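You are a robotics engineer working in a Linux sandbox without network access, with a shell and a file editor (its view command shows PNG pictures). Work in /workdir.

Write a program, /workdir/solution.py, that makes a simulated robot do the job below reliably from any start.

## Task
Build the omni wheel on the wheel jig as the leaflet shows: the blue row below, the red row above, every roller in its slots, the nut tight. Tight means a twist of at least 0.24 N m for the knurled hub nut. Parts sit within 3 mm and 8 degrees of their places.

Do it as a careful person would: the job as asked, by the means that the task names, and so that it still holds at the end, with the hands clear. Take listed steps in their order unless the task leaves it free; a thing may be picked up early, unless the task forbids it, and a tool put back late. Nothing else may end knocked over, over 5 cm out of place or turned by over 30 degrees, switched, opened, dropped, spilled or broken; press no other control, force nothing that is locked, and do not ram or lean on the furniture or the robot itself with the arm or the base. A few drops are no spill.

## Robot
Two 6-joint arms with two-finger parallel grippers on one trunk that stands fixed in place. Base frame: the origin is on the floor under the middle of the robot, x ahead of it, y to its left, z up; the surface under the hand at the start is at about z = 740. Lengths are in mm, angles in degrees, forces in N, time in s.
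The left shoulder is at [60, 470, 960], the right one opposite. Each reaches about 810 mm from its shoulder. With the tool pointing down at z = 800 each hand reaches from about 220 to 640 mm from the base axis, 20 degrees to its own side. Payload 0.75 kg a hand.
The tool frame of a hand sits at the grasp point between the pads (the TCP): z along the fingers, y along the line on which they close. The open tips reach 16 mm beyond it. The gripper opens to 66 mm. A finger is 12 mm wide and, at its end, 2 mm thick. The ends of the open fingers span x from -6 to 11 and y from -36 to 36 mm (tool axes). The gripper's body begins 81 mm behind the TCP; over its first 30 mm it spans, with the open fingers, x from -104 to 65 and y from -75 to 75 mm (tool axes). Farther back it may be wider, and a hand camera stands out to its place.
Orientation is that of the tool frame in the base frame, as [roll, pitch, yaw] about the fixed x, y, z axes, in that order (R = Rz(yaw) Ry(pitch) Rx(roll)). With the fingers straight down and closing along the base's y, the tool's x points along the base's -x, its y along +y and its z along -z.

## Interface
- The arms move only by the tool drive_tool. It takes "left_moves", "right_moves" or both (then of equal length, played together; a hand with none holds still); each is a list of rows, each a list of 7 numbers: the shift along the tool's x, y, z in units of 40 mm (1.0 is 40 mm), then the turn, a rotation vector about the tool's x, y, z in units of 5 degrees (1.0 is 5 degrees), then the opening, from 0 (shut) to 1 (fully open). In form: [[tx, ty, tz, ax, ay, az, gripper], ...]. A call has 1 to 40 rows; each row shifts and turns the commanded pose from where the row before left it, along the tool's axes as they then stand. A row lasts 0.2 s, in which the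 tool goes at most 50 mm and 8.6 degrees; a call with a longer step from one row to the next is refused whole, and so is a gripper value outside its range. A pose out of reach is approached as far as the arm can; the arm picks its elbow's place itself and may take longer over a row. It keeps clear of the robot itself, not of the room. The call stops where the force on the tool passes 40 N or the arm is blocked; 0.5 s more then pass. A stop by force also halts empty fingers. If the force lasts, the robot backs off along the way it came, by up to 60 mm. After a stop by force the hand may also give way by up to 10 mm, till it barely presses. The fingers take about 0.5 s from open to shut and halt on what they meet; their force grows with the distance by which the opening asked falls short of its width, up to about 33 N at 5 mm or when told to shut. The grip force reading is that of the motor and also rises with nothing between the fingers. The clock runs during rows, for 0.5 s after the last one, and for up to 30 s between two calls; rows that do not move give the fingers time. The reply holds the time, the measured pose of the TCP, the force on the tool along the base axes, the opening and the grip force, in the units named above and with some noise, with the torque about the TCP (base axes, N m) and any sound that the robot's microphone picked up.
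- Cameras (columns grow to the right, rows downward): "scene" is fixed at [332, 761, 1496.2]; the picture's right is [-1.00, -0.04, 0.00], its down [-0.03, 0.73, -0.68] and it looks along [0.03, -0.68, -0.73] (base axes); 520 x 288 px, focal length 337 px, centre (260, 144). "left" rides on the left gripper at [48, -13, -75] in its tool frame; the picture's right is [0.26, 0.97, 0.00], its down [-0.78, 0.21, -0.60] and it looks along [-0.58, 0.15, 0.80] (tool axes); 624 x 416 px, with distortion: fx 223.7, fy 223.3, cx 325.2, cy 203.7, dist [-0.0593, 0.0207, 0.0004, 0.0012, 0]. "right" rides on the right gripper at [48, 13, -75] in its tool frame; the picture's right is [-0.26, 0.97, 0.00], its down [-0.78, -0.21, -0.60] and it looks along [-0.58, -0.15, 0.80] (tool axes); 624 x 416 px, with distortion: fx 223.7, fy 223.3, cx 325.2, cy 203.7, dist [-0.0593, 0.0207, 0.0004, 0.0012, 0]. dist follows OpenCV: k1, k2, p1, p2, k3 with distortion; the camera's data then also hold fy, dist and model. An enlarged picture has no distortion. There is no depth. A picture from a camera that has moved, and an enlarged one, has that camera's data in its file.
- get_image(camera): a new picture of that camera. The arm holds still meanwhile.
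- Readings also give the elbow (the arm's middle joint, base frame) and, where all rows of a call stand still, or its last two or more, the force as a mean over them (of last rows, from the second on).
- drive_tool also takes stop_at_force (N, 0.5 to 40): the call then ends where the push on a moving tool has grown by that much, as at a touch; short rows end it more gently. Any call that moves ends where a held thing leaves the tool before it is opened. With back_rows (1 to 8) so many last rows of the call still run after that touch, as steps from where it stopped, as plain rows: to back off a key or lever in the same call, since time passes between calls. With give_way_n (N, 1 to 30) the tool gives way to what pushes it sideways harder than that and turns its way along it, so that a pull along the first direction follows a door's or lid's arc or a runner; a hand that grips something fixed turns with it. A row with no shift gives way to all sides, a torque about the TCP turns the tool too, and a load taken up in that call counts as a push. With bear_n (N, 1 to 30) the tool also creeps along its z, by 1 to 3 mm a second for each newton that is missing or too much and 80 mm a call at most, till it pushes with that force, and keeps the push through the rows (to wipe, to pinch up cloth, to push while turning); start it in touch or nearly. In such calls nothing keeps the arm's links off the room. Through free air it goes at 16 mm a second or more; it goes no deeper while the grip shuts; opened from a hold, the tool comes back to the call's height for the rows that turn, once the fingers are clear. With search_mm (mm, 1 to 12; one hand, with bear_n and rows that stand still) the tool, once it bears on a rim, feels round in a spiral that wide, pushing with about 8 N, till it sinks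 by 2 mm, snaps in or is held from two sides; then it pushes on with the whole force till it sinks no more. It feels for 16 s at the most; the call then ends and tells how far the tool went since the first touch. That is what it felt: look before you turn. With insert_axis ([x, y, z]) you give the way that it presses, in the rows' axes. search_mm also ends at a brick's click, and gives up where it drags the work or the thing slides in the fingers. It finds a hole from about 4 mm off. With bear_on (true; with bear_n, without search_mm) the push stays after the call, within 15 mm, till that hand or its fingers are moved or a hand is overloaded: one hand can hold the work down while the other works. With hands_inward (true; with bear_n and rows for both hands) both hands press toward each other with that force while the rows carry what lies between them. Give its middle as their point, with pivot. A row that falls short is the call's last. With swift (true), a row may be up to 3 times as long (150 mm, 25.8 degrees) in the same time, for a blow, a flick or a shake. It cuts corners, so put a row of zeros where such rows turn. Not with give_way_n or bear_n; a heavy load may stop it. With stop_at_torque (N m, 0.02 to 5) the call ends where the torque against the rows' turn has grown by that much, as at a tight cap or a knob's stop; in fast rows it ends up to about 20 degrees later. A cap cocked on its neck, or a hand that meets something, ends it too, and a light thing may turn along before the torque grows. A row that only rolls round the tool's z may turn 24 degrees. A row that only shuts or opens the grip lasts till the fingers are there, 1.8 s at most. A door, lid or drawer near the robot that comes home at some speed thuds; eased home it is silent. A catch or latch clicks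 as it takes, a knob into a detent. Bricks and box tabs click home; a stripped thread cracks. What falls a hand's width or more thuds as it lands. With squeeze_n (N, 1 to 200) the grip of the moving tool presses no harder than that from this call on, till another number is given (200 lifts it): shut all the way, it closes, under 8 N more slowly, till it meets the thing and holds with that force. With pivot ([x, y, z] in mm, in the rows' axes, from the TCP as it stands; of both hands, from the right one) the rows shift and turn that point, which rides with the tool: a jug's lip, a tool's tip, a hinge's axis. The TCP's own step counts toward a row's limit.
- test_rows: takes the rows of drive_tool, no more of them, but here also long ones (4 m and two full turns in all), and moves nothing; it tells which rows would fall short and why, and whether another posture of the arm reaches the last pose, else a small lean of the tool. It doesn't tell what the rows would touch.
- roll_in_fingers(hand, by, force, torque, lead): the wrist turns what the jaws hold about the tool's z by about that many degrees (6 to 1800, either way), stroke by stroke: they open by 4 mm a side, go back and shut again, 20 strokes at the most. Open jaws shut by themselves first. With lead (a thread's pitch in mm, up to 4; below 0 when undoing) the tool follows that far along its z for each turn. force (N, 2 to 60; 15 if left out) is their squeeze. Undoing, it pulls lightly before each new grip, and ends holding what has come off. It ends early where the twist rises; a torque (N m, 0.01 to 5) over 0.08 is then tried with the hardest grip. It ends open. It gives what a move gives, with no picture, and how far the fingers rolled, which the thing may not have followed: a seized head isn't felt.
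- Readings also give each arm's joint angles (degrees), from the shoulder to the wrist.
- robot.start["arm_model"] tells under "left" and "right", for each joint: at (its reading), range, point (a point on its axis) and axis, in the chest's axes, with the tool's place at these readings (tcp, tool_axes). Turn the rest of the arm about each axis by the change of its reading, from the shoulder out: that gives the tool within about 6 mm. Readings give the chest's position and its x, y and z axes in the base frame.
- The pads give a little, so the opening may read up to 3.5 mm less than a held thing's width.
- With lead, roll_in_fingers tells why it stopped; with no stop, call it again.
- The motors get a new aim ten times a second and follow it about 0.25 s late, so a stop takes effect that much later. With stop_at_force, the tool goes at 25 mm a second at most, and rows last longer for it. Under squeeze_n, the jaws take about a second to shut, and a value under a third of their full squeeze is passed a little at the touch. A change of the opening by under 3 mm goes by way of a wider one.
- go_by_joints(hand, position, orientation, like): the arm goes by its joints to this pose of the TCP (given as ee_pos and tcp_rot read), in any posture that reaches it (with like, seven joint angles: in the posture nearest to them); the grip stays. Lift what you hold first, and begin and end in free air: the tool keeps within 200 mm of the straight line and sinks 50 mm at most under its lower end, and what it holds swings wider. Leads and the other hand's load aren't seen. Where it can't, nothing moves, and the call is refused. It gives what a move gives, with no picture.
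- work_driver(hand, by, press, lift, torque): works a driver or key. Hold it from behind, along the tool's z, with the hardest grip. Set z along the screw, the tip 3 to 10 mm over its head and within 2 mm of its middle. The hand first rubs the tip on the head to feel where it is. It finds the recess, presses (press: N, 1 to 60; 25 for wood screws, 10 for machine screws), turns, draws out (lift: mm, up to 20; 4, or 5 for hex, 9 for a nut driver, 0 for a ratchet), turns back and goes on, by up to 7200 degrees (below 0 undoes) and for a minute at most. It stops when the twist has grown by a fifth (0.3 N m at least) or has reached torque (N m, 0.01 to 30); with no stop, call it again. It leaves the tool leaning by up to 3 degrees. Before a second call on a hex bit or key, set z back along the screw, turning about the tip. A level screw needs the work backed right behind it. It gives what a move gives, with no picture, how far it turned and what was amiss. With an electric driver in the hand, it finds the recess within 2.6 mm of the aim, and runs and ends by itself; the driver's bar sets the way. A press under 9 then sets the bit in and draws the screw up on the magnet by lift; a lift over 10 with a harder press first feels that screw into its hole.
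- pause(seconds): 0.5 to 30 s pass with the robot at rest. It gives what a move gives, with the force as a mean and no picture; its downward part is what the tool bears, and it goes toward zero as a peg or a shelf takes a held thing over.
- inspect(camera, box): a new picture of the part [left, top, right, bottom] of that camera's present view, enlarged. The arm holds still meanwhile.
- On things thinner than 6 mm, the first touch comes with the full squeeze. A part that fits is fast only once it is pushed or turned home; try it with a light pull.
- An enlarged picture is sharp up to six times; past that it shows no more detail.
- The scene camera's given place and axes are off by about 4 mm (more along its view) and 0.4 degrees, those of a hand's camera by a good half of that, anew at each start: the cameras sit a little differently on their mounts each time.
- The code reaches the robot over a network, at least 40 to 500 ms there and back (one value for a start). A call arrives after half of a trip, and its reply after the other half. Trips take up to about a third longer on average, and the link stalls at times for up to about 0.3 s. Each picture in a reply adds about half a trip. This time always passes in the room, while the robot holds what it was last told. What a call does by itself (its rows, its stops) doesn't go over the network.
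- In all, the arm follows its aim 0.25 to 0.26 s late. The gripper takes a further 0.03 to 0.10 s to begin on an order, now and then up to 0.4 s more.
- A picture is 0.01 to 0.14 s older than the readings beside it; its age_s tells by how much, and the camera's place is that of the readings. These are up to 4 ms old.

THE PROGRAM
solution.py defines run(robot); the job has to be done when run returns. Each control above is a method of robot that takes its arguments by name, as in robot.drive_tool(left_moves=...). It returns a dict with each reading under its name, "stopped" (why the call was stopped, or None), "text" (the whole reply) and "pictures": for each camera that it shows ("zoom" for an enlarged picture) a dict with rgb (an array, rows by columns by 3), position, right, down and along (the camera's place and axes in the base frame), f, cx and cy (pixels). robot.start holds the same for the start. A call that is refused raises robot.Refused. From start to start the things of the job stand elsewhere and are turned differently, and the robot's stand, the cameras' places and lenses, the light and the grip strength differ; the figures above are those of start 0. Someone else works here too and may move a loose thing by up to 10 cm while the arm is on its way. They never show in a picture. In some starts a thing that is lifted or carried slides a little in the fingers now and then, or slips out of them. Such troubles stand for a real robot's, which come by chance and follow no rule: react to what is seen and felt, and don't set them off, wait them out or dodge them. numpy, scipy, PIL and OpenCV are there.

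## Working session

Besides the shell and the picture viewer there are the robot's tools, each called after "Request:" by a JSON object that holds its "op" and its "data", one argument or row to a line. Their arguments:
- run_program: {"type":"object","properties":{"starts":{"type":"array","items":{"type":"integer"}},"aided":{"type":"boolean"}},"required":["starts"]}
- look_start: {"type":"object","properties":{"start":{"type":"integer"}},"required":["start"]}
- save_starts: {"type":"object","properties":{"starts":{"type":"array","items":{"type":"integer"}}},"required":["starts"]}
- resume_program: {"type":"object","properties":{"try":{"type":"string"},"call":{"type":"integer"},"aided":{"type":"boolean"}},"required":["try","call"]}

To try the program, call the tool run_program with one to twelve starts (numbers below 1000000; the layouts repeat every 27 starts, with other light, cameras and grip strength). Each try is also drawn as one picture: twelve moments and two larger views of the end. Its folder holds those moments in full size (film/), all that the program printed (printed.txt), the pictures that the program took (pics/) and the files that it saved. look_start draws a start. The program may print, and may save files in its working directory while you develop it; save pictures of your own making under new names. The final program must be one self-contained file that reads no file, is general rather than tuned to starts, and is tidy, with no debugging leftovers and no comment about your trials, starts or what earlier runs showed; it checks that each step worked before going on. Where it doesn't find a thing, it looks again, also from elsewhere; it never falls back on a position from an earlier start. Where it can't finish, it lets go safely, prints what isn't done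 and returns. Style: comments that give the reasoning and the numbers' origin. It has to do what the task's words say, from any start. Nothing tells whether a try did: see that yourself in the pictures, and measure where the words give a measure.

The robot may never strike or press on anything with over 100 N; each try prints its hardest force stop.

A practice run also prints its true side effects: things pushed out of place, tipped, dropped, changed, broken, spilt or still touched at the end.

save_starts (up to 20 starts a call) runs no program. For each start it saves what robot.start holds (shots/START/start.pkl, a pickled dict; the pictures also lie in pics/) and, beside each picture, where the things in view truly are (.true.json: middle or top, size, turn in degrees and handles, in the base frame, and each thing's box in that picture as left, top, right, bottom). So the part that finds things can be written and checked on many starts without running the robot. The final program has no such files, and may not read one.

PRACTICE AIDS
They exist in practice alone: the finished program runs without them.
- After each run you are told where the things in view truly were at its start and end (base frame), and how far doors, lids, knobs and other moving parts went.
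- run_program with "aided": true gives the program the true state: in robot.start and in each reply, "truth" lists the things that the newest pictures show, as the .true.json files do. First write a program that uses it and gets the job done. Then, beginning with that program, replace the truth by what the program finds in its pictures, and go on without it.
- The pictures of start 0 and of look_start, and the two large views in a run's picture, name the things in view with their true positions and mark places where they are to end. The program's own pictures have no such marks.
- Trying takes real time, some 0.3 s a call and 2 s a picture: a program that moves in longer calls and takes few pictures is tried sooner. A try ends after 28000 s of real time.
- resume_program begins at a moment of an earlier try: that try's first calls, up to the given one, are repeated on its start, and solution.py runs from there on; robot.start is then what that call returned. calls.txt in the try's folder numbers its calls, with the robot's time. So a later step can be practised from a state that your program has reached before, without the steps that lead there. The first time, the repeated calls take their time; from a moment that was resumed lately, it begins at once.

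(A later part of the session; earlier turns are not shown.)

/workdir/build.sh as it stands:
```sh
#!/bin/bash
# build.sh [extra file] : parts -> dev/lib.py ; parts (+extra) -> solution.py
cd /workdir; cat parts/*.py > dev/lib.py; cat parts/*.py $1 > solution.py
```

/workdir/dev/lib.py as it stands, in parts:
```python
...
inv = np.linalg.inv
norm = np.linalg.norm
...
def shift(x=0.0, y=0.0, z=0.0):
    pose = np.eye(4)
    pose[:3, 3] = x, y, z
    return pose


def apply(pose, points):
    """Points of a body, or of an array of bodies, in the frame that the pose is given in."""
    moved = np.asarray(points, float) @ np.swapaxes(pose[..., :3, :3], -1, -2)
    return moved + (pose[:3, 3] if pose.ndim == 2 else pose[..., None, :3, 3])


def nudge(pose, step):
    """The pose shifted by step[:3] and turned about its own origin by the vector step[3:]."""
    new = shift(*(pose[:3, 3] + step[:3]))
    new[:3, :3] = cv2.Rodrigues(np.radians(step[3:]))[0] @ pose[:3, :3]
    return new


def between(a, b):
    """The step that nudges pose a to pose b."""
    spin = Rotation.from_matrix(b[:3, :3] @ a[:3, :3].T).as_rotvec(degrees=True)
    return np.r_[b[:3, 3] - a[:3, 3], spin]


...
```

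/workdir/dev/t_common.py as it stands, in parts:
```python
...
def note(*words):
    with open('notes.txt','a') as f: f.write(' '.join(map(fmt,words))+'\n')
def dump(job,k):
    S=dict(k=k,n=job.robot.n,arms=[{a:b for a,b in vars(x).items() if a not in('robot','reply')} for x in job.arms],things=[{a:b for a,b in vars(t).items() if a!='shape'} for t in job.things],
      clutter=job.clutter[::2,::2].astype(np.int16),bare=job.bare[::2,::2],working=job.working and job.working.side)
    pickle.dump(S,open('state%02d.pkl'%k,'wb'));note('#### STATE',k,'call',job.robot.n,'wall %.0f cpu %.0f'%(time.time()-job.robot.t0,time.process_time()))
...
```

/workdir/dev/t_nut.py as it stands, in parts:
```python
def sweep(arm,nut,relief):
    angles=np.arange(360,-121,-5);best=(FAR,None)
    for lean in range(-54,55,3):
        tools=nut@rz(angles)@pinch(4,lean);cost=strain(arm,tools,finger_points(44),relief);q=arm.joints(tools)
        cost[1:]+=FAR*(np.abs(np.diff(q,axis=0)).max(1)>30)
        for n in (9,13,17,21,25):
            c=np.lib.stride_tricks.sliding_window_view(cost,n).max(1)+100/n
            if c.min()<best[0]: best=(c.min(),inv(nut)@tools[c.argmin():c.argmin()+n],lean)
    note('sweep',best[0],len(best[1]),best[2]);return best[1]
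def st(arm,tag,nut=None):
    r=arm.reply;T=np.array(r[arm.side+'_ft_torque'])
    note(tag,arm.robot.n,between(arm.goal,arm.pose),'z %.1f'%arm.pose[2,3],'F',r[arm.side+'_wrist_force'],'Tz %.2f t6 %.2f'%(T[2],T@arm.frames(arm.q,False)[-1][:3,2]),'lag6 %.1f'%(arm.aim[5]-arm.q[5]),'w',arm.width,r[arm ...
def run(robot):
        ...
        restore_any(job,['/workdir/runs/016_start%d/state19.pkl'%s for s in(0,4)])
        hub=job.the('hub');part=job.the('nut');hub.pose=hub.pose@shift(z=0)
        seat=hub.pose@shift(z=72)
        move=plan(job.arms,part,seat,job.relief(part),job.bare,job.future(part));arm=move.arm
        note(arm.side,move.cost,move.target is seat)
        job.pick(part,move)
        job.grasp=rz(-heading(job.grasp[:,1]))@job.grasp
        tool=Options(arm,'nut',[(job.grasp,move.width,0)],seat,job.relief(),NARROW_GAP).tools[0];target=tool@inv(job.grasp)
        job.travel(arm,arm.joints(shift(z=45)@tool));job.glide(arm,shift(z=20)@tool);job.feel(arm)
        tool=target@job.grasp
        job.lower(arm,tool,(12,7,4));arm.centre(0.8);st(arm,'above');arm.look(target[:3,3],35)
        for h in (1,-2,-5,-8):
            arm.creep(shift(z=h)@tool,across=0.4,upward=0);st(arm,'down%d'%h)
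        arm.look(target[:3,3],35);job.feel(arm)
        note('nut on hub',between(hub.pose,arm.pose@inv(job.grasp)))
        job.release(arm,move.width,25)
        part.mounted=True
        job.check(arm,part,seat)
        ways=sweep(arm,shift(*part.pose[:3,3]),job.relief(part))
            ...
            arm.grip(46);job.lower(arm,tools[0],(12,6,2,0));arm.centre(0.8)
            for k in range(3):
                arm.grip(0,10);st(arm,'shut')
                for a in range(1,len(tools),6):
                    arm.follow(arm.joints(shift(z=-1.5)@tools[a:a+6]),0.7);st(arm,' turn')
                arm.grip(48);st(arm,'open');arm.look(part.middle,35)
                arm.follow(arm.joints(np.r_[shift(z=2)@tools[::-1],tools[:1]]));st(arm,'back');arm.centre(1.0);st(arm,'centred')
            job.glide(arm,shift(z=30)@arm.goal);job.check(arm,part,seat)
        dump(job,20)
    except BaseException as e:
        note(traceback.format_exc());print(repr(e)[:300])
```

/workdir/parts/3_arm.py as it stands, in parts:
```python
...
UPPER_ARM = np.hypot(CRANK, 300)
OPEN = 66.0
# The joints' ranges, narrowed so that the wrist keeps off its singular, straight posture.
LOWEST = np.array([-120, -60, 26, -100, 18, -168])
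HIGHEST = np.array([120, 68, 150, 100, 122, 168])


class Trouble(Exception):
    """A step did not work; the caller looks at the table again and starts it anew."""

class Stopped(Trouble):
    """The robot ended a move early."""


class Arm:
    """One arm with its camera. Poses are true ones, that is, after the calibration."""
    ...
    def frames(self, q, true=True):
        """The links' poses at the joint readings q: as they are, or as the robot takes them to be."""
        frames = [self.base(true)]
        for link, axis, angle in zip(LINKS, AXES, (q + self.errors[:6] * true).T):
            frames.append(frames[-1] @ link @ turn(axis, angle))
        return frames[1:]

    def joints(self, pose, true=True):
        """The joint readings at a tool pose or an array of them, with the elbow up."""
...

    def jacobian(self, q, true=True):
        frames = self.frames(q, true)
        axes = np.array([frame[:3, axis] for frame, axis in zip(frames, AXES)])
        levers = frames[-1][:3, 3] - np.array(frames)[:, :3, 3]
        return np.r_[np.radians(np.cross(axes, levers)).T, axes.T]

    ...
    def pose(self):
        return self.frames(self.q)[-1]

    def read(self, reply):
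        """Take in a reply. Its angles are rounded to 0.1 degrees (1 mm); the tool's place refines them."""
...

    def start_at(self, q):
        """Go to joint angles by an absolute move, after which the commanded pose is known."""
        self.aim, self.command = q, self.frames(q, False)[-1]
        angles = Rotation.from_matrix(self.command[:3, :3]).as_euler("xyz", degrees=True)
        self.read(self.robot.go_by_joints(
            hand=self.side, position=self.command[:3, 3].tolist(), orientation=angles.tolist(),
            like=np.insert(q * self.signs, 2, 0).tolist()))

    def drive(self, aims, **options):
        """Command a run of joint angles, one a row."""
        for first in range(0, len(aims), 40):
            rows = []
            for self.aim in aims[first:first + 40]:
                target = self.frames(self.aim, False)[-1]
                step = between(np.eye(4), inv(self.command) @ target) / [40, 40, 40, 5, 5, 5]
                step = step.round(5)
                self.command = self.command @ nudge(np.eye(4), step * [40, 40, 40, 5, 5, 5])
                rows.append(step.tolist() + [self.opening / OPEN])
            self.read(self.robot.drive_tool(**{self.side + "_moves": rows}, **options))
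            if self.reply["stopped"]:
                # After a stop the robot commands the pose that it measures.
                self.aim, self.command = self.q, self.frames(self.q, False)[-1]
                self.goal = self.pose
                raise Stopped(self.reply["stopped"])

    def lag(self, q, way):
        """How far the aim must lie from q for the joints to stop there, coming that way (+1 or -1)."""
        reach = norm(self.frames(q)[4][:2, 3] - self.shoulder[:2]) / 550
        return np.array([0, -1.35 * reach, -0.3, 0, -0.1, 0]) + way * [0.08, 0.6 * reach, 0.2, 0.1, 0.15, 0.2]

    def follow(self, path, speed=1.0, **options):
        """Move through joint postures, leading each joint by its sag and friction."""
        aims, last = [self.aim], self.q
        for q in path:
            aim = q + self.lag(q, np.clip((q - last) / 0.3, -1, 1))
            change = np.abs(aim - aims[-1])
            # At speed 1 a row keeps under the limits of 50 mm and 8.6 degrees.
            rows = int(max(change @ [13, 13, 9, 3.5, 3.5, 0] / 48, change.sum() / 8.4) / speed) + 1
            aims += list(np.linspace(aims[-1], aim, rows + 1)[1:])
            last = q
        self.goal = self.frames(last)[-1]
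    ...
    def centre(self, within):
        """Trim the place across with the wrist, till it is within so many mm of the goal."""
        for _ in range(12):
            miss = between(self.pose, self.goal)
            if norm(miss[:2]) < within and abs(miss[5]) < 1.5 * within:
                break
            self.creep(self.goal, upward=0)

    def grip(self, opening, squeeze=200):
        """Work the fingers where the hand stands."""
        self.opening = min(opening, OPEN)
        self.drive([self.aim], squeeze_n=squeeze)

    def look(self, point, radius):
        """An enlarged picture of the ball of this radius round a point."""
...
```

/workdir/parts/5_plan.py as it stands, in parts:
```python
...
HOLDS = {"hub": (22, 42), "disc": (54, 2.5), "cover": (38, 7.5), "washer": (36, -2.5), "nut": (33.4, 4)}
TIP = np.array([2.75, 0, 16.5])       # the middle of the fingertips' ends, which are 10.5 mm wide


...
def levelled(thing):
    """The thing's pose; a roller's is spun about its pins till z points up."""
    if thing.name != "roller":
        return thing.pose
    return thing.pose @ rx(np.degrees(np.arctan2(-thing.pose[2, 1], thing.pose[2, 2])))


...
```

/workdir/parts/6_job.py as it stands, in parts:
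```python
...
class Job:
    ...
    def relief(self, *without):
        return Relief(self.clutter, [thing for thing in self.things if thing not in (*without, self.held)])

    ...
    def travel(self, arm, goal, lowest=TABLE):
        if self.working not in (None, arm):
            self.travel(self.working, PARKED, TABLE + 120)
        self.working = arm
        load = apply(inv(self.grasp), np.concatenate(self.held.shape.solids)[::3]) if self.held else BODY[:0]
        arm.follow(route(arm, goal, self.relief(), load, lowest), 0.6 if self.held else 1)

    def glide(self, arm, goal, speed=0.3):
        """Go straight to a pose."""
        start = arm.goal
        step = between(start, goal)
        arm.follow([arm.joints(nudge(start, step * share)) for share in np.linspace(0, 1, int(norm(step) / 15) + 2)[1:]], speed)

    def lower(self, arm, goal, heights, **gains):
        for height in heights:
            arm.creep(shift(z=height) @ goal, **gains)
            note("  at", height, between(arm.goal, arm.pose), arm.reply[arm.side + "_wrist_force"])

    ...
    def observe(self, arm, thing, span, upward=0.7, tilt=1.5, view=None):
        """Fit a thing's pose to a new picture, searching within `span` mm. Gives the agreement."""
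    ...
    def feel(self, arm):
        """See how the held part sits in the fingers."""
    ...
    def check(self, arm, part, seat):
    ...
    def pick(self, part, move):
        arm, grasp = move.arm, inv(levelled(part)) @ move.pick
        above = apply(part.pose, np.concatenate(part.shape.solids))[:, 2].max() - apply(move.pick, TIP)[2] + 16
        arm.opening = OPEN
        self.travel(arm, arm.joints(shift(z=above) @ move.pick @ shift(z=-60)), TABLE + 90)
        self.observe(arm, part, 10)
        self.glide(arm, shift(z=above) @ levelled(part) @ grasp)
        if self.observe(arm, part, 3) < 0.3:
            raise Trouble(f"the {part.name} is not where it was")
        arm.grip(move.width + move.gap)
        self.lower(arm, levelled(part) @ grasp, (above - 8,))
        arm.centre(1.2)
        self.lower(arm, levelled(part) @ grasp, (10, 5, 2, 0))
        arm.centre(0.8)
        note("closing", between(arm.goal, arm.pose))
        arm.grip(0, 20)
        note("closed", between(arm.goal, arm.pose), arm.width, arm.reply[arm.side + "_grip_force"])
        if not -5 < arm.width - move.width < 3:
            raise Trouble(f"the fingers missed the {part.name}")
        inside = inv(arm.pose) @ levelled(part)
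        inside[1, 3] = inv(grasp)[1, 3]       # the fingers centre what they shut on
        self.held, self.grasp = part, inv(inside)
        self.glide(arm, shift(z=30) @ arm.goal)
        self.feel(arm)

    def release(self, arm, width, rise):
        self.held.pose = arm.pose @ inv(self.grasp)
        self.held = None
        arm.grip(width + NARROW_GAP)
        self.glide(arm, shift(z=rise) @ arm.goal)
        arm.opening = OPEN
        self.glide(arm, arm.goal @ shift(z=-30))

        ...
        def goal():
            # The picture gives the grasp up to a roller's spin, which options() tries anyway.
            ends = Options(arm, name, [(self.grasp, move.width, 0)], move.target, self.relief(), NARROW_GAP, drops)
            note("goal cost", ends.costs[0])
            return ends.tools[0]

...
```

View /tmp/m1.png

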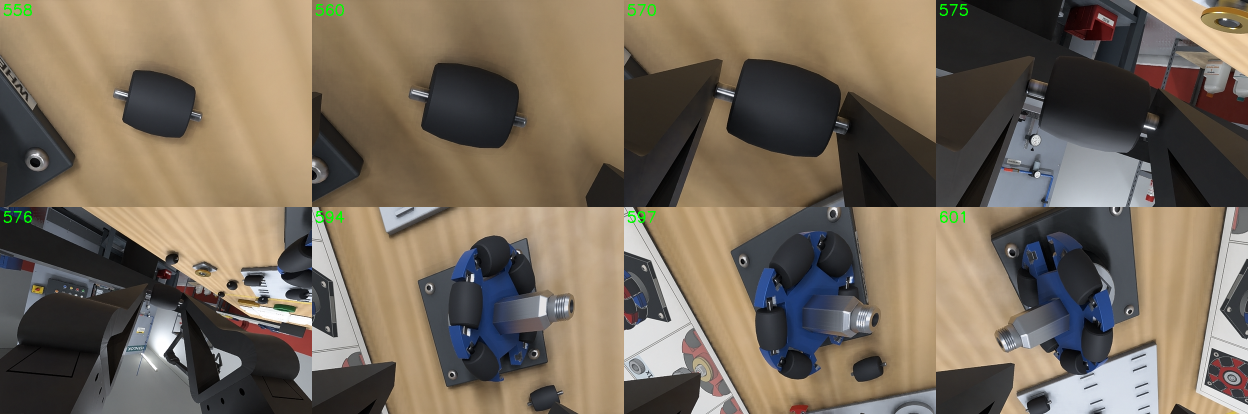

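```bash
cd /workdir && export OMP_NUM_THREADS=1
python - <<'E'
p='parts/3_arm.py';s=open(p).read()
a=s.index('    def start_at(');b=s.index('    def grip(')
s=s[:a]+'''    def start_at(self, q):
        """Go to joint angles by an absolute move, after which the commanded pose is known."""
        command = self.frames(q, False)[-1]
        angles = Rotation.from_matrix(command[:3, :3]).as_euler("xyz", degrees=True)
        self.read(self.robot.go_by_joints(
            hand=self.side, position=command[:3, 3].tolist(), orientation=angles.tolist(),
            like=np.insert(q * self.signs, 2, 0).tolist()))
        self.aim, self.command = q, command
        self.heed()

    def drive(self, aims, **options):
        """Command a run of joint angles, one a row."""
        for first in range(0, len(aims), 40):
            rows, command = [], self.command
            for aim in aims[first:first + 40]:
                step = (between(np.eye(4), inv(command) @ self.frames(aim, False)[-1]) / ROW).round(3)
                command = command @ nudge(np.eye(4), step * ROW)
                rows.append(step.tolist() + [self.opening / OPEN])
            self.read(self.robot.drive_tool(**{self.side + "_moves": rows}, **options))
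            self.aim, self.command = aim, command
            self.heed()

    def heed(self):
        """After a stop, or a row that fell short, the robot commands the pose that it has measured."""
        if self.reply["stopped"] or "out of reach" in self.reply["text"]:
            self.aim, self.goal = self.q + self.lag(self.q, 1), self.pose
            self.command = self.frames(self.aim, False)[-1]
            raise Trouble(self.reply["stopped"] or f"the {self.side} arm fell short")

    def lag(self, q, way):
        """How far the aim must lie from q for the joints to stop there, coming that way (+1 or -1)."""
        reach = norm(self.frames(q)[4][:2, 3] - self.shoulder[:2]) / 550
        sag, friction = np.array([[0, -1.3 * reach, -0.3, 0, -0.1, 0], [0.08, 0.7 * reach, 0.25, 0.1, 0.15, 0.2]])
        return sag + way * friction

    @property
    def push(self):
        """With how many newtons the hand presses down: the shoulder gives a degree to 2.4 N m."""
        return (self.aim - self.q - self.lag(self.q, 1))[1] * 2400 / norm(self.pose[:2, 3] - self.shoulder[:2])

    def follow(self, path, speed=1.0, sinking=False):
        """Move through joint postures, leading each joint by its sag and friction."""
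        aims, last = [self.aim], self.q
        for q in path:
            way = np.clip((q - last) / 0.3, -1, 1)
            way[1] = 1 if sinking else way[1]
            aim = q + self.lag(q, way)
            change = np.abs(aim - aims[-1])
            # At speed 1 a row keeps under the limits of 50 mm and 8.6 degrees.
            rows = int(max(change @ [13, 13, 9, 3.5, 3.5, 0] / 48, change.sum() / 8.4) / speed) + 1
            aims += list(np.linspace(aims[-1], aim, rows + 1)[1:])
            last = q
        self.goal = self.frames(last)[-1]
        self.drive(aims[1:] + aims[-1:])

    def fine_step(self, q, wanted, joints=FINE):
        """The turns of these joints that move the fingertips by (x, y, yaw, z)."""
        step, count = np.zeros(6), len(joints)
        step[joints] = np.linalg.solve(self.jacobian(q, point=TIP)[np.ix_(TRIMMED[:count], joints)], wanted[:count])
        return step

    def above(self, goal, height):
        """The posture with the fingertips this high over a goal, and with base and elbow as at the goal."""
        q = self.joints(goal)
        for _ in range(4):
            q = q + self.fine_step(q, tip_step(self.frames(q)[-1], shift(z=height) @ goal))
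        return q

    def creep(self, goal, across=0.8, upward=0.8):
        """A short, slow step to a new goal that also makes up these shares of the miss at the last one.

        Shoulder and elbow stick for a centimetre when they turn back. So the elbow rests,
        the shoulder only ever sinks, and the wrist, with the least friction, does the rest.
        """
        wanted = tip_step(self.goal, goal) + tip_step(self.pose, self.goal).clip(-8, 8) * [across, across, across, upward]
        step = self.fine_step(self.q, wanted)
        if step[1] < 0:
            step = self.fine_step(self.q, wanted, FINE[:3])
        if np.abs(self.aim + step - self.q).max() > 12:
            raise Trouble(f"the {self.side} hand does not follow")
        rows = int(max(norm(wanted) / 3, np.abs(step).sum() / 3)) + 1
        self.goal = goal
        self.drive(list(np.linspace(self.aim, self.aim + step, rows + 1)[1:]))

    def settle(self, across, upward=np.inf):
        """Trim till the fingertips are within so many mm of the goal across, and of its height from above."""
        for _ in range(10):
            miss = tip_step(self.goal, self.pose)
            sink = miss[3] > upward and self.push < 4
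            if norm(miss[:2]) < across and abs(miss[2]) < 1.5 * across and not sink:
                break
            self.creep(self.goal, upward=0.8 * sink)

'''+s[b:]
s=s.replace('''class Stopped(Trouble):
    """The robot ended a move early."""


''','''def tip_step(a, b):
    """How the fingertips move from one tool pose to another: x, y, yaw and z."""
    return between(a @ shift(*TIP), b @ shift(*TIP))[TRIMMED]


''')
s=s.replace('''OPEN = 66.0
''','''OPEN = 66.0
ROW = np.array([40, 40, 40, 5, 5, 5])       # the units of drive_tool
TIP = np.array([2.75, 0, 16.5])             # the middle of the fingertips' ends, which are 10.5 mm wide
FINE, TRIMMED = [3, 4, 5, 1], [0, 1, 5, 2]  # fine moves: wrist and shoulder set x, y, yaw and z
''')
s=s.replace('''    def jacobian(self, q, true=True):''','''    def jacobian(self, q, true=True, point=(0, 0, 0)):''').replace("levers = frames[-1][:3, 3] - np","levers = apply(frames[-1], point) - np")
open(p,'w').write(s)
p='parts/5_plan.py';s=open(p).read()
s=s.replace("TIP = np.array([2.75, 0, 16.5])       # the middle of the fingertips' ends, which are 10.5 mm wide\n","")
open(p,'w').write(s)
p='parts/6_job.py';s=open(p).read()
s=s.replace("0.6 if self.held else 1)\n","0.6 if self.held else 1)\n        arm.start_at(arm.aim)\n")
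s=s.replace("arm.centre(","arm.settle(")
s=s.replace("self.glide(arm, shift(z=above) @ levelled(part) @ grasp)","arm.follow([arm.above(levelled(part) @ grasp, above + rise) for rise in (25, 12, 0)], 0.3)")
s=s.replace("""        arm.settle(0.8)
        note("closing\"""","""        arm.settle(0.8, 1)
        note("closing\"""")
s=s.replace('''note("  at", height, between(arm.goal, arm.pose), arm.reply[arm.side + "_wrist_force"])''','''note("  at", height, tip_step(arm.goal, arm.pose), between(arm.goal, arm.pose)[3:5], arm.push)''')
open(p,'w').write(s)
p='dev/t_nut.py';s=open(p).read()
a=s.index("        job.travel(arm,arm.joints(shift(z=45)@tool))");b=s.index("        dump(job,20)")
s=s[:a]+'''        job.travel(arm,arm.above(tool,45));arm.follow([arm.above(tool,20)],0.3);job.feel(arm)
        tool=target@job.grasp
        job.lower(arm,tool,(12,7,4));arm.settle(0.8);st(arm,'above')
        for h in (1,-2):
            arm.creep(shift(z=h)@tool,across=0.4);st(arm,'down%d'%h)
        note('nut on hub',between(hub.pose,arm.pose@inv(job.grasp)))
        job.release(arm,move.width,25)
        part.mounted=True
        job.check(arm,part,seat)
        ways=sweep(arm,shift(*part.pose[:3,3]),job.relief(part))
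        tools=shift(*part.pose[:3,3])@ways
        job.travel(arm,arm.above(tools[0],45));arm.follow([arm.above(tools[0],20)],0.3);job.observe(arm,part,2)
        arm.grip(46);job.lower(arm,tools[0],(12,6,2,0))
        for k in range(10):
            arm.settle(1,1.5);st(arm,'centred')
            arm.grip(0,10);st(arm,'shut')
            for a in range(1,len(tools),7):
                arm.follow(arm.joints(shift(z=-1)@tools[a:a+7]),0.7,True);st(arm,' turn')
            arm.grip(48);st(arm,'open');job.observe(arm,part,0,2,4);note('NUT',between(hub.pose,part.pose))
            tools=shift(*part.pose[:3,3])@ways
            arm.follow(arm.joints(shift(z=4)@tools[::-1]));st(arm,'back');arm.follow([arm.above(tools[0],3)],0.3,True);st(arm,'sunk');arm.creep(tools[0])
        job.glide(arm,shift(z=30)@arm.goal);job.check(arm,part,seat)
'''+s[b:]
s=s.replace("note(tag,arm.robot.n,between(arm.goal,arm.pose),","note(tag,arm.robot.n,tip_step(arm.goal,arm.pose),'push %.1f'%arm.push,").replace("'F',r[arm.side+'_wrist_force'],","")
open(p,'w').write(s)
E
./build.sh "dev/t_common.py dev/t_nut.py"
```

```text
(no output)
```

Request:
{"op": "resume_program", "data": {
  "try": "016_start4",
  "call": 1002
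}}

```text
start 4: the program ran to its end; ended at 2700 s after 167 calls; force stops 0; side effects: none; picture: runs/019_start4/film.png
truly, at the start (base frame, mm): hexagon hub middle [362.0, 180.0, 776.0], turned 96.0 degrees; blue slotted disc middle [446.0, 76.0, 758.0], turned -84.0 degrees; blue cover disc middle [414.0, 292.0, 748.0], turned 176.0 degrees; rubber roller middle [293.0, -204.0, 751.0], turned -134.0 degrees; rubber roller middle [586.0, -47.0, 751.0], turned 54.0 degrees; rubber roller middle [691.0, -399.0, 751.0], turned -91.0 degrees; rubber roller middle [572.0, -406.0, 751.0], turned -155.0 degrees; rubber roller middle [404.0, -240.0, 759.0], turned -71.0 degrees; rubber roller middle [406.0, -51.0, 751.0], turned 162.0 degrees; red slotted disc middle [572.0, 73.0, 758.0], turned -73.0 degrees; red cover disc middle [596.0, 260.0, 754.0], turned 161.0 degrees; rubber roller middle [473.0, -93.0, 761.0], turned -123.0 degrees; rubber roller middle [471.0, -156.0, 759.0], turned 148.0 degrees; rubber roller middle [408.0, -4.0, 751.0], turned -91.0 degrees; rubber roller middle [658.0, -231.0, 751.0], turned 2.0 degrees; rubber roller middle [684.0, -342.0, 751.0], turned -26.0 degrees
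truly, at the end (base frame, mm): hexagon hub middle [510.0, -55.0, 804.0], turned -33.0 degrees; blue slotted disc middle [510.0, -55.0, 783.0], turned -153.0 degrees; blue cover disc middle [510.0, -55.0, 795.0], turned 87.0 degrees; rubber roller middle [527.0, -89.0, 810.0], turned -63.0 degrees; rubber roller middle [471.0, -52.0, 810.0], turned 176.0 degrees; rubber roller middle [545.0, -37.0, 785.0], turned 27.0 degrees; rubber roller middle [532.0, -23.0, 810.0], turned 57.0 degrees; red slotted disc middle [510.0, -55.0, 808.0], turned -63.0 degrees; red cover disc middle [510.0, -55.0, 820.0], turned 57.0 degrees; rubber roller middle [475.0, -73.0, 785.0], turned -153.0 degrees; rubber roller middle [490.0, -88.0, 810.0], turned 57.0 degrees; rubber roller middle [549.0, -58.0, 810.0], turned -3.0 degrees; rubber roller middle [508.0, -94.0, 785.0], turned 88.0 degrees; rubber roller middle [543.0, -76.0, 785.0], turned -33.0 degrees; rubber roller middle [493.0, -20.0, 810.0], turned 117.0 degrees; brass hub washer middle [510.0, -55.0, 830.0], turned -135.0 degrees
```

```bash
cd /workdir; cut -c1-130 runs/019_start4/notes.txt | sed 's/ \[\]$//'
```

```text
right 1.02 True
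saw 1006 nut [-0.2 -0.4 -0.3 1.2 -0.6 0.0] 0.69
saw 1008 nut [0.3 0.8 0.6 -1.4 0.5 -0.0] 0.59
  at 14.68 [0.7 -0.0 -0.2 0.1] [1.6 -0.7] 1.62
  at 10 [-2.1 -1.0 -0.2 0.6] [1.3 0.0] 2.03
  at 5 [1.0 0.8 0.4 0.2] [1.8 -0.6] 2.42
  at 2 [-0.9 -0.0 0.2 -0.7] [1.7 -0.2] 1.48
  at 0 [0.4 0.5 -0.2 -0.5] [1.9 -0.6] 1.20
closing [0.3 -0.0 -0.4 1.9 -0.6 -0.2]
closed [0.6 -0.4 0.1 1.6 -0.8 -0.2] 32.00 17.80
in hand 1017 [-0.4 -0.7 -1.6 -0.1 1.3 0.0] 0.49 [5.7 -0.7 19.8] 32.00
in hand 1022 [0.5 -0.0 -0.8 -0.7 1.0 0.2] 0.54 [6.2 -0.7 18.9] 32.00
  at 12 [-0.2 0.3 0.1 0.8] [0.5 0.7] 0.38
  at 7 [-0.4 0.5 0.1 0.2] [0.4 1.0] 0.23
  at 4 [-0.6 0.8 0.0 -0.7] [0.4 1.2] -0.01
above 1026 [0.0 0.2 0.0 -1.5] push -0.7 z 862.7 Tz -0.01 t6 0.02 lag6 0.2 w 32.00 17.60
down1 1027 [0.1 0.3 0.0 1.5] push -0.1 z 862.7 Tz 0.00 t6 -0.00 lag6 0.2 w 32.00 18.30
down-2 1028 [0.2 -0.2 -0.1 2.6] push 0.8 z 860.7 Tz -0.01 t6 0.05 lag6 0.0 w 32.00 17.80
nut on hub [0.4 0.1 72.6 2.1 1.1 159.9]
check 1044 jig [512.1 -52.0 739.4] hub [0.1 -0.4 0.9 -0.1 0.7 -58.8]
    nut [-0.2 0.1 7.3 3.3 0.6 159.9] 0.68
sweep 6.04 21 27
saw 1048 nut [0.2 0.2 -0.0 -0.6 -0.1 0.0] 0.64
  at 12 [-0.3 -0.7 0.1 0.9] [0.1 -0.5] 0.14
  at 6 [1.2 0.7 -0.0 3.9] [0.5 -0.7] 1.35
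  at 2 [-0.0 -0.0 -0.0 -1.1] [0.1 -0.1] 0.88
  at 0 [0.2 0.3 -0.1 0.8] [0.2 -0.1] 1.22
centred 1053 [0.2 0.3 -0.1 0.8] push 1.2 z 862.7 Tz 0.14 t6 -0.05 lag6 0.0 w 45.70 0.00
shut 1054 [-0.1 1.0 -0.1 -1.3] push -0.3 z 860.6 Tz 0.00 t6 -0.04 lag6 -0.1 w 32.90 9.90
 turn 1055 [0.6 1.1 0.4 -4.1] push -2.6 z 856.7 Tz 0.01 t6 0.02 lag6 0.9 w 32.90 8.90
 turn 1056 [-2.4 -0.6 0.3 -3.7] push -0.4 z 857.3 Tz 0.08 t6 0.00 lag6 0.5 w 32.90 8.70
 turn 1057 [-2.3 -0.6 0.1 -3.8] push 0.7 z 857.1 Tz 0.12 t6 0.02 lag6 -0.1 w 32.70 8.60
open 1058 [-2.1 -0.5 0.1 -3.7] push 0.6 z 857.2 Tz 0.09 t6 0.02 lag6 -0.2 w 47.70 0.00
saw 1059 nut [-1.4 -0.3 0.4 -0.2 -0.4 0.0] 0.51
NUT [-1.1 0.4 71.7 2.8 0.6 159.9]
back 1061 [-1.9 -0.8 0.3 -0.1] push 1.0 z 866.3 Tz -0.10 t6 -0.02 lag6 -0.2 w 47.70 0.00
sunk 1062 [-0.2 0.8 -0.0 -1.6] push -0.2 z 863.7 Tz 0.08 t6 -0.02 lag6 -0.1 w 47.70 0.10
centred 1063 [0.1 0.5 0.2 1.3] push 0.3 z 863.6 Tz 0.10 t6 -0.02 lag6 0.2 w 47.70 0.00
shut 1064 [0.9 -0.5 0.2 0.2] push -0.2 z 862.5 Tz -0.12 t6 0.00 lag6 0.2 w 33.20 9.30
 turn 1065 [0.3 -0.1 0.4 -6.3] push -2.7 z 855.0 Tz 0.04 t6 0.02 lag6 0.9 w 32.50 10.30
 turn 1066 [-3.1 -1.1 0.3 -5.6] push -0.8 z 855.7 Tz 0.12 t6 -0.09 lag6 0.3 w 32.50 10.40
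 turn 1067 [-2.7 -0.0 0.3 -5.7] push -1.1 z 855.7 Tz 0.10 t6 0.07 lag6 0.3 w 32.50 10.30
open 1068 [-2.7 -0.2 0.3 -5.6] push -1.3 z 855.7 Tz 0.08 t6 0.04 lag6 0.3 w 48.70 0.00
saw 1069 nut [-0.3 0.1 -0.3 -0.2 -0.0 0.0] 0.53
NUT [-1.3 0.4 71.5 2.8 0.9 159.9]
back 1071 [-1.4 -0.8 0.3 -1.1] push 1.6 z 865.0 Tz -0.08 t6 -0.04 lag6 0.1 w 48.70 0.20
sunk 1072 [-1.1 -0.7 0.3 -1.0] push 0.6 z 864.1 Tz -0.05 t6 -0.02 lag6 0.1 w 48.70 0.10
centred 1073 [0.2 0.6 0.1 -0.7] push -1.1 z 861.4 Tz -0.07 t6 -0.03 lag6 -0.1 w 48.70 0.10
shut 1074 [1.0 1.0 -0.1 -0.8] push -1.0 z 861.3 Tz 0.12 t6 0.00 lag6 0.0 w 33.10 9.10
 turn 1075 [1.1 0.7 0.3 -5.2] push -3.1 z 855.8 Tz 0.08 t6 -0.01 lag6 0.5 w 32.20 10.00
 turn 1076 [-2.2 -1.0 0.3 -4.5] push -1.0 z 856.5 Tz 0.07 t6 0.04 lag6 0.7 w 32.20 10.10
 turn 1077 [-2.4 0.2 0.3 -4.4] push -0.5 z 856.6 Tz 0.13 t6 0.01 lag6 0.3 w 32.20 10.20
open 1078 [-2.5 0.1 0.3 -4.4] push -0.6 z 856.6 Tz 0.08 t6 0.03 lag6 0.3 w 47.50 0.10
saw 1079 nut [-0.3 0.0 -0.2 0.2 0.1 -0.0] 0.54
NUT [-1.6 0.4 71.3 2.9 0.6 159.9]
back 1081 [-1.1 -0.7 0.1 -1.5] push 1.1 z 864.4 Tz -0.09 t6 -0.03 lag6 -0.4 w 47.50 0.20
sunk 1082 [-0.6 -0.3 0.2 -0.6] push 0.2 z 864.3 Tz -0.10 t6 -0.03 lag6 -0.5 w 47.50 0.10
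centred 1083 [-0.8 -0.2 0.4 -0.6] push -0.2 z 861.3 Tz 0.07 t6 0.01 lag6 -0.2 w 47.50 0.10
shut 1084 [1.0 -0.1 0.5 -0.4] push -0.7 z 861.5 Tz -0.11 t6 -0.02 lag6 0.3 w 33.30 9.50
 turn 1085 [1.0 0.1 0.5 -5.6] push -2.6 z 855.3 Tz 0.09 t6 0.00 lag6 0.6 w 32.50 8.50
 turn 1086 [-2.3 -1.1 0.6 -5.2] push -0.9 z 855.7 Tz 0.08 t6 0.05 lag6 0.6 w 32.50 8.20
 turn 1087 [-2.4 -0.5 0.5 -4.7] push 0.6 z 856.1 Tz 0.15 t6 0.01 lag6 0.2 w 32.50 8.10
open 1088 [-2.4 -0.5 0.5 -4.7] push 0.5 z 856.1 Tz 0.09 t6 0.05 lag6 0.2 w 47.70 0.10
saw 1089 nut [0.1 -0.1 -0.4 -0.5 0.0 0.0] 0.51
NUT [-1.5 0.4 70.8 2.8 1.3 159.9]
back 1091 [-1.0 -1.0 0.3 -0.7] push 1.7 z 864.8 Tz -0.04 t6 -0.03 lag6 0.2 w 47.70 0.10
sunk 1092 [-0.8 -1.1 0.3 -0.9] push 0.8 z 863.6 Tz -0.12 t6 -0.01 lag6 0.4 w 47.70 0.10
centred 1093 [0.5 -0.8 -0.0 -0.0] push 1.0 z 861.4 Tz 0.09 t6 0.01 lag6 0.3 w 47.70 0.10
shut 1094 [0.8 -0.7 -0.1 -0.9] push 0.2 z 860.5 Tz -0.04 t6 -0.08 lag6 0.2 w 33.10 8.90
 turn 1095 [0.9 -0.0 0.4 -6.5] push -2.8 z 854.0 Tz 0.04 t6 0.03 lag6 0.8 w 32.60 7.70
 turn 1096 [-3.2 -1.5 0.3 -5.9] push -0.9 z 854.5 Tz 0.13 t6 -0.02 lag6 0.2 w 32.60 7.70
 turn 1097 [-2.7 -0.4 0.6 -5.6] push -0.6 z 854.8 Tz 0.20 t6 -0.06 lag6 0.4 w 32.60 8.20
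open 1098 [-2.6 -0.3 0.5 -5.6] push -0.7 z 854.8 Tz 0.10 t6 0.00 lag6 0.3 w 47.30 0.00
saw 1099 nut [0.1 -0.1 -0.2 -0.3 -0.1 0.0] 0.51
NUT [-1.4 0.3 70.6 2.7 1.8 159.9]
back 1101 [-0.7 -0.2 0.4 -1.7] push 0.1 z 863.5 Tz -0.11 t6 -0.01 lag6 -0.1 w 47.30 0.00
sunk 1102 [-0.4 0.2 0.6 -0.5] push -0.1 z 863.7 Tz 0.10 t6 -0.00 lag6 0.1 w 47.30 0.10
centred 1103 [0.2 0.8 0.3 0.6] push 0.2 z 861.8 Tz -0.05 t6 -0.05 lag6 0.4 w 47.30 0.00
shut 1104 [0.9 -0.7 -0.2 -0.9] push -0.5 z 860.3 Tz -0.10 t6 -0.00 lag6 0.1 w 33.10 9.80
 turn 1105 [0.9 0.2 0.5 -7.2] push -3.5 z 852.9 Tz 0.08 t6 0.01 lag6 0.8 w 32.80 8.40
 turn 1106 [-2.9 -1.5 0.6 -6.4] push -0.9 z 853.8 Tz 0.08 t6 0.04 lag6 0.3 w 32.80 8.10
 turn 1107 [-2.3 0.2 0.7 -6.1] push -1.0 z 854.0 Tz 0.12 t6 0.05 lag6 0.2 w 32.60 8.20
open 1108 [-2.3 0.1 0.6 -6.1] push -1.0 z 854.0 Tz 0.10 t6 0.02 lag6 0.2 w 47.50 0.10
saw 1109 nut [-0.3 -0.3 -0.4 -0.8 -0.1 0.0] 0.49
NUT [-1.7 -0.0 70.1 2.3 2.8 159.9]
back 1111 [-0.3 -0.4 0.5 -2.1] push -0.4 z 862.7 Tz -0.09 t6 -0.03 lag6 -0.1 w 47.50 0.00
sunk 1112 [1.0 0.8 0.6 -0.6] push -0.6 z 863.1 Tz 0.12 t6 -0.04 lag6 0.3 w 47.50 0.10
centred 1113 [0.1 -0.2 0.5 0.0] push 0.1 z 860.8 Tz 0.01 t6 -0.04 lag6 0.9 w 47.50 0.10
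shut 1114 [1.1 -1.3 -0.3 -2.8] push -0.8 z 858.0 Tz 0.12 t6 -0.01 lag6 0.3 w 33.10 8.90
 turn 1115 [0.6 -0.6 0.5 -7.9] push -3.8 z 851.9 Tz 0.09 t6 0.01 lag6 0.8 w 32.30 10.00
 turn 1116 [-3.6 -1.3 0.3 -6.8] push -1.1 z 852.9 Tz 0.05 t6 0.09 lag6 -0.2 w 32.30 10.00
 turn 1117 [-3.5 0.3 0.5 -6.5] push -0.4 z 853.2 Tz 0.12 t6 0.05 lag6 -0.2 w 32.30 10.50
open 1118 [-3.5 0.3 0.5 -6.5] push -0.5 z 853.2 Tz 0.12 t6 0.02 lag6 -0.2 w 48.60 0.00
saw 1119 nut [-0.0 0.1 -0.0 0.2 -0.0 -0.0] 0.54
NUT [-1.7 0.1 70.1 2.3 2.6 159.9]
back 1121 [-1.3 -0.7 0.5 -1.3] push 1.6 z 863.5 Tz -0.11 t6 -0.01 lag6 -0.1 w 48.60 0.10
sunk 1122 [-1.3 -0.6 0.5 -1.7] push 0.7 z 862.1 Tz -0.01 t6 -0.06 lag6 -0.0 w 48.60 0.10
centred 1124 [-0.3 -0.2 0.1 -0.8] push -0.1 z 860.0 Tz -0.10 t6 0.01 lag6 0.3 w 48.60 0.00
shut 1125 [1.1 -1.0 -0.1 -0.5] push -0.5 z 860.3 Tz -0.08 t6 -0.03 lag6 0.3 w 33.20 9.30
 turn 1126 [1.3 0.3 0.6 -6.6] push -3.5 z 853.1 Tz 0.09 t6 -0.00 lag6 0.7 w 32.50 9.90
 turn 1127 [-2.6 -0.8 0.7 -5.7] push -0.7 z 854.0 Tz 0.03 t6 0.08 lag6 0.3 w 32.50 9.60
 turn 1128 [-2.4 0.3 0.6 -5.8] push -0.3 z 853.9 Tz 0.16 t6 0.01 lag6 -0.1 w 32.50 10.20
open 1129 [-2.4 0.3 0.6 -5.8] push -0.4 z 853.9 Tz 0.10 t6 0.02 lag6 -0.1 w 47.30 0.10
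saw 1130 nut [-0.1 -0.0 -0.7 -0.0 0.2 -0.0] 0.51
NUT [-1.9 0.1 69.5 2.6 2.6 159.9]
back 1132 [-0.2 -0.3 0.8 -1.7] push 0.1 z 862.4 Tz -0.05 t6 -0.05 lag6 0.1 w 47.30 0.00
sunk 1133 [0.5 0.8 0.7 -0.4] push -0.2 z 862.7 Tz 0.14 t6 -0.05 lag6 0.2 w 47.30 0.10
centred 1134 [-0.5 -0.6 0.2 -1.2] push 0.6 z 858.9 Tz 0.13 t6 -0.06 lag6 0.5 w 47.30 0.10
shut 1135 [0.8 -2.5 -0.3 -1.8] push 0.6 z 858.4 Tz -0.08 t6 -0.00 lag6 0.3 w 33.00 9.90
 turn 1136 [0.5 -0.5 0.9 -7.4] push -3.3 z 851.7 Tz 0.16 t6 -0.04 lag6 1.0 w 32.30 10.00
 turn 1137 [-2.4 -0.9 0.6 -6.3] push -1.5 z 852.8 Tz -0.02 t6 0.02 lag6 0.2 w 32.40 10.50
 turn 1138 [-2.5 0.5 0.8 -6.1] push -1.0 z 852.9 Tz 0.14 t6 0.03 lag6 0.1 w 32.60 10.30
open 1139 [-2.5 0.5 0.8 -6.1] push -1.0 z 852.9 Tz 0.09 t6 0.02 lag6 0.1 w 48.70 0.00
saw 1140 nut [-0.1 0.1 -0.2 -0.5 -0.3 0.0] 0.50
NUT [-1.9 0.1 69.2 2.1 3.2 159.9]
back 1142 [-0.7 1.0 0.8 -2.3] push -0.5 z 861.6 Tz -0.08 t6 -0.04 lag6 0.1 w 48.70 0.10
sunk 1143 [-0.1 1.0 1.0 -1.8] push -0.7 z 861.0 Tz 0.11 t6 -0.04 lag6 0.5 w 48.70 0.10
centred 1144 [0.5 -0.2 0.2 0.8] push -0.2 z 860.7 Tz -0.05 t6 0.01 lag6 0.7 w 48.70 0.00
shut 1145 [0.8 -0.9 -0.2 0.1] push -0.2 z 860.0 Tz -0.03 t6 -0.01 lag6 0.4 w 33.30 9.30
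 turn 1146 [1.3 0.2 0.7 -5.9] push -3.0 z 853.0 Tz 0.07 t6 0.02 lag6 0.6 w 32.50 10.60
 turn 1147 [-1.9 -0.8 0.8 -5.3] push -0.6 z 853.5 Tz 0.12 t6 0.01 lag6 0.4 w 32.50 10.10
 turn 1148 [-2.2 0.2 0.9 -5.3] push 0.6 z 853.4 Tz 0.15 t6 0.04 lag6 -0.0 w 32.50 10.60
open 1149 [-2.2 0.1 0.9 -5.3] push 0.6 z 853.4 Tz 0.08 t6 0.03 lag6 -0.0 w 47.80 0.10
saw 1150 nut [0.1 0.1 -0.5 0.7 0.3 -0.0] 0.53
NUT [-1.8 0.3 68.8 2.7 2.3 159.9]
back 1152 [-0.4 -0.7 0.8 -1.1] push 0.7 z 862.3 Tz -0.13 t6 0.04 lag6 0.1 w 47.80 0.10
sunk 1153 [-0.2 -1.3 0.8 -2.7] push -0.6 z 859.7 Tz -0.04 t6 -0.03 lag6 0.5 w 47.80 0.20
check 1169 jig [512.1 -52.1 739.6] hub [0.1 -0.3 0.6 -0.2 0.8 -58.8]
    nut [-0.4 -0.3 3.6 3.5 0.2 159.9] 0.68
#### STATE 20 call 1169 wall 734 cpu 3
```

```bash
cd /workdir && export OMP_NUM_THREADS=1
python - <<'E'
p='dev/t_nut.py';s=open(p).read()
s=s.replace("for n in (9,13,17,21,25):","for n in range(9,62,4):").replace("+100/n","+250/n").replace("np.arange(360,-121,-5)","np.arange(360,-301,-5)")
a=s.index("        job.check(arm,part,seat)\n        ways");b=s.index("        dump(job,20)")
s=s[:a]+'''        part.pose=hub.pose@shift(z=71.3)
        ways=sweep(arm,shift(*part.pose[:3,3]),job.relief(part))
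        tools=shift(*part.pose[:3,3])@ways
        job.travel(arm,arm.above(tools[0],35));arm.follow([arm.above(tools[0],15)],0.3);job.observe(arm,part,2)
        arm.grip(44);job.lower(arm,tools[0],(7,2,0))
        def twist(tag):
            v=[]
            for _ in range(2):
                arm.read(job.robot.pause(seconds=0.5));v.append(np.array(arm.reply[arm.side+'_ft_torque'])@arm.frames(arm.q,False)[-1][:3,2])
            note(tag,'t6 %.3f %.3f'%tuple(v),'lag6 %.1f'%(arm.aim[5]-arm.q[5]));return np.mean(v)
        def back():
            arm.grip(44);arm.follow([*arm.joints(shift(z=4)@tools[::-2]),arm.above(tools[0],2)],1.15);arm.creep(tools[0]);arm.settle(1.3,1.5)
        z=71.3
        for k in range(24):
            arm.grip(0,12)
            if k%4==0: st(arm,'shut')
            arm.follow(arm.joints(tools[2::2]),1.15);st(arm,'turn%d'%k)
            z=max(z-(len(tools)-1)*5/360*1.35,64);tools=shift(*apply(hub.pose,[0,0,z]))@ways
            t=twist('  ') if z<65.5 or k==0 else 0
            if k==0: note(arm.reply['text'])
            back()
            if abs(t)>0.14: break
        job.observe(arm,part,0,8,4);note('NUT',between(hub.pose,part.pose))
        for sq in (12,20,200):
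            arm.grip(0,sq);st(arm,'shut%d'%sq)
            for a in (1,2,3,4,6,8,12,16):
                arm.follow(arm.joints(tools[a:a+1]),0.5);st(arm,' t%d'%(5*a))
            twist('  ');arm.look(part.middle,35);arm.grip(44);arm.follow(arm.joints(shift(z=4)@tools[16::-2]));arm.creep(tools[0]);arm.settle(1.3,1.5)
        job.glide(arm,shift(z=30)@arm.goal);part.pose=hub.pose@shift(z=64);job.check(arm,part,seat)
'''+s[b:]
open(p,'w').write(s)
p='parts/3_arm.py';s=open(p).read()
s=s.replace('''            change = np.abs(aim - aims[-1])
            # At speed 1 a row keeps under the limits of 50 mm and 8.6 degrees.
            rows = int(max(change @ [13, 13, 9, 3.5, 3.5, 0] / 48, change.sum() / 8.4) / speed) + 1
''','''            # At speed 1 a row keeps well under the limits of 50 mm and 8.6 degrees.
            change = np.array([self.jacobian(end, False) @ (aim - aims[-1]) for end in (aims[-1], aim)])
            rows = int(max((norm(change.reshape(2, 2, 3), axis=2) / [36, 6.5]).max(), np.abs(aim - aims[-1]).max() / 8) / speed) + 1
''').replace(", sinking=False","").replace("            way[1] = 1 if sinking else way[1]\n","")
open(p,'w').write(s)
E
./build.sh "dev/t_common.py dev/t_nut.py"
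```

```text
(no output)
```

Request:
{"op": "resume_program", "data": {
  "try": "016_start4",
  "call": 1002
}}

```text
start 4: the program ran to its end; ended at 2683 s after 165 calls; force stops 0; side effects: hub nut is still touched; picture: runs/020_start4/film.png
truly, at the start (base frame, mm): hexagon hub middle [362.0, 180.0, 776.0], turned 96.0 degrees; blue slotted disc middle [446.0, 76.0, 758.0], turned -84.0 degrees; blue cover disc middle [414.0, 292.0, 748.0], turned 176.0 degrees; rubber roller middle [293.0, -204.0, 751.0], turned -134.0 degrees; rubber roller middle [586.0, -47.0, 751.0], turned 54.0 degrees; rubber roller middle [691.0, -399.0, 751.0], turned -91.0 degrees; rubber roller middle [572.0, -406.0, 751.0], turned -155.0 degrees; rubber roller middle [404.0, -240.0, 759.0], turned -71.0 degrees; rubber roller middle [406.0, -51.0, 751.0], turned 162.0 degrees; red slotted disc middle [572.0, 73.0, 758.0], turned -73.0 degrees; red cover disc middle [596.0, 260.0, 754.0], turned 161.0 degrees; rubber roller middle [473.0, -93.0, 761.0], turned -123.0 degrees; rubber roller middle [471.0, -156.0, 759.0], turned 148.0 degrees; rubber roller middle [408.0, -4.0, 751.0], turned -91.0 degrees; rubber roller middle [658.0, -231.0, 751.0], turned 2.0 degrees; rubber roller middle [684.0, -342.0, 751.0], turned -26.0 degrees
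truly, at the end (base frame, mm): blue slotted disc middle [514.0, -52.0, 788.0], turned -150.0 degrees; blue cover disc middle [518.0, -50.0, 800.0], turned 91.0 degrees; rubber roller middle [541.0, -82.0, 814.0], turned -80.0 degrees; rubber roller middle [486.0, -46.0, 825.0], turned -165.0 degrees; rubber roller middle [482.0, -32.0, 797.0], turned -52.0 degrees; rubber roller middle [542.0, -16.0, 802.0], turned 59.0 degrees; red slotted disc middle [522.0, -48.0, 811.0], turned -61.0 degrees; red cover disc middle [525.0, -46.0, 823.0], turned 61.0 degrees; rubber roller middle [484.0, -70.0, 803.0], turned -150.0 degrees; rubber roller middle [505.0, -81.0, 825.0], turned 58.0 degrees; rubber roller middle [560.0, -50.0, 802.0], turned 0.0 degrees; rubber roller middle [516.0, -90.0, 797.0], turned 163.0 degrees; rubber roller middle [504.0, -14.0, 813.0], turned 114.0 degrees; brass hub washer middle [528.0, -45.0, 832.0], turned -45.0 degrees; knurled hub nut middle [531.0, -43.0, 840.0], turned -33.0 degrees; washer stand middle [336.0, -41.0, 749.0], turned -79.0 degrees
Trouble('stopped in row 21 (right hand): the held thing left the tool; the commanded pose is now the measured one')
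```

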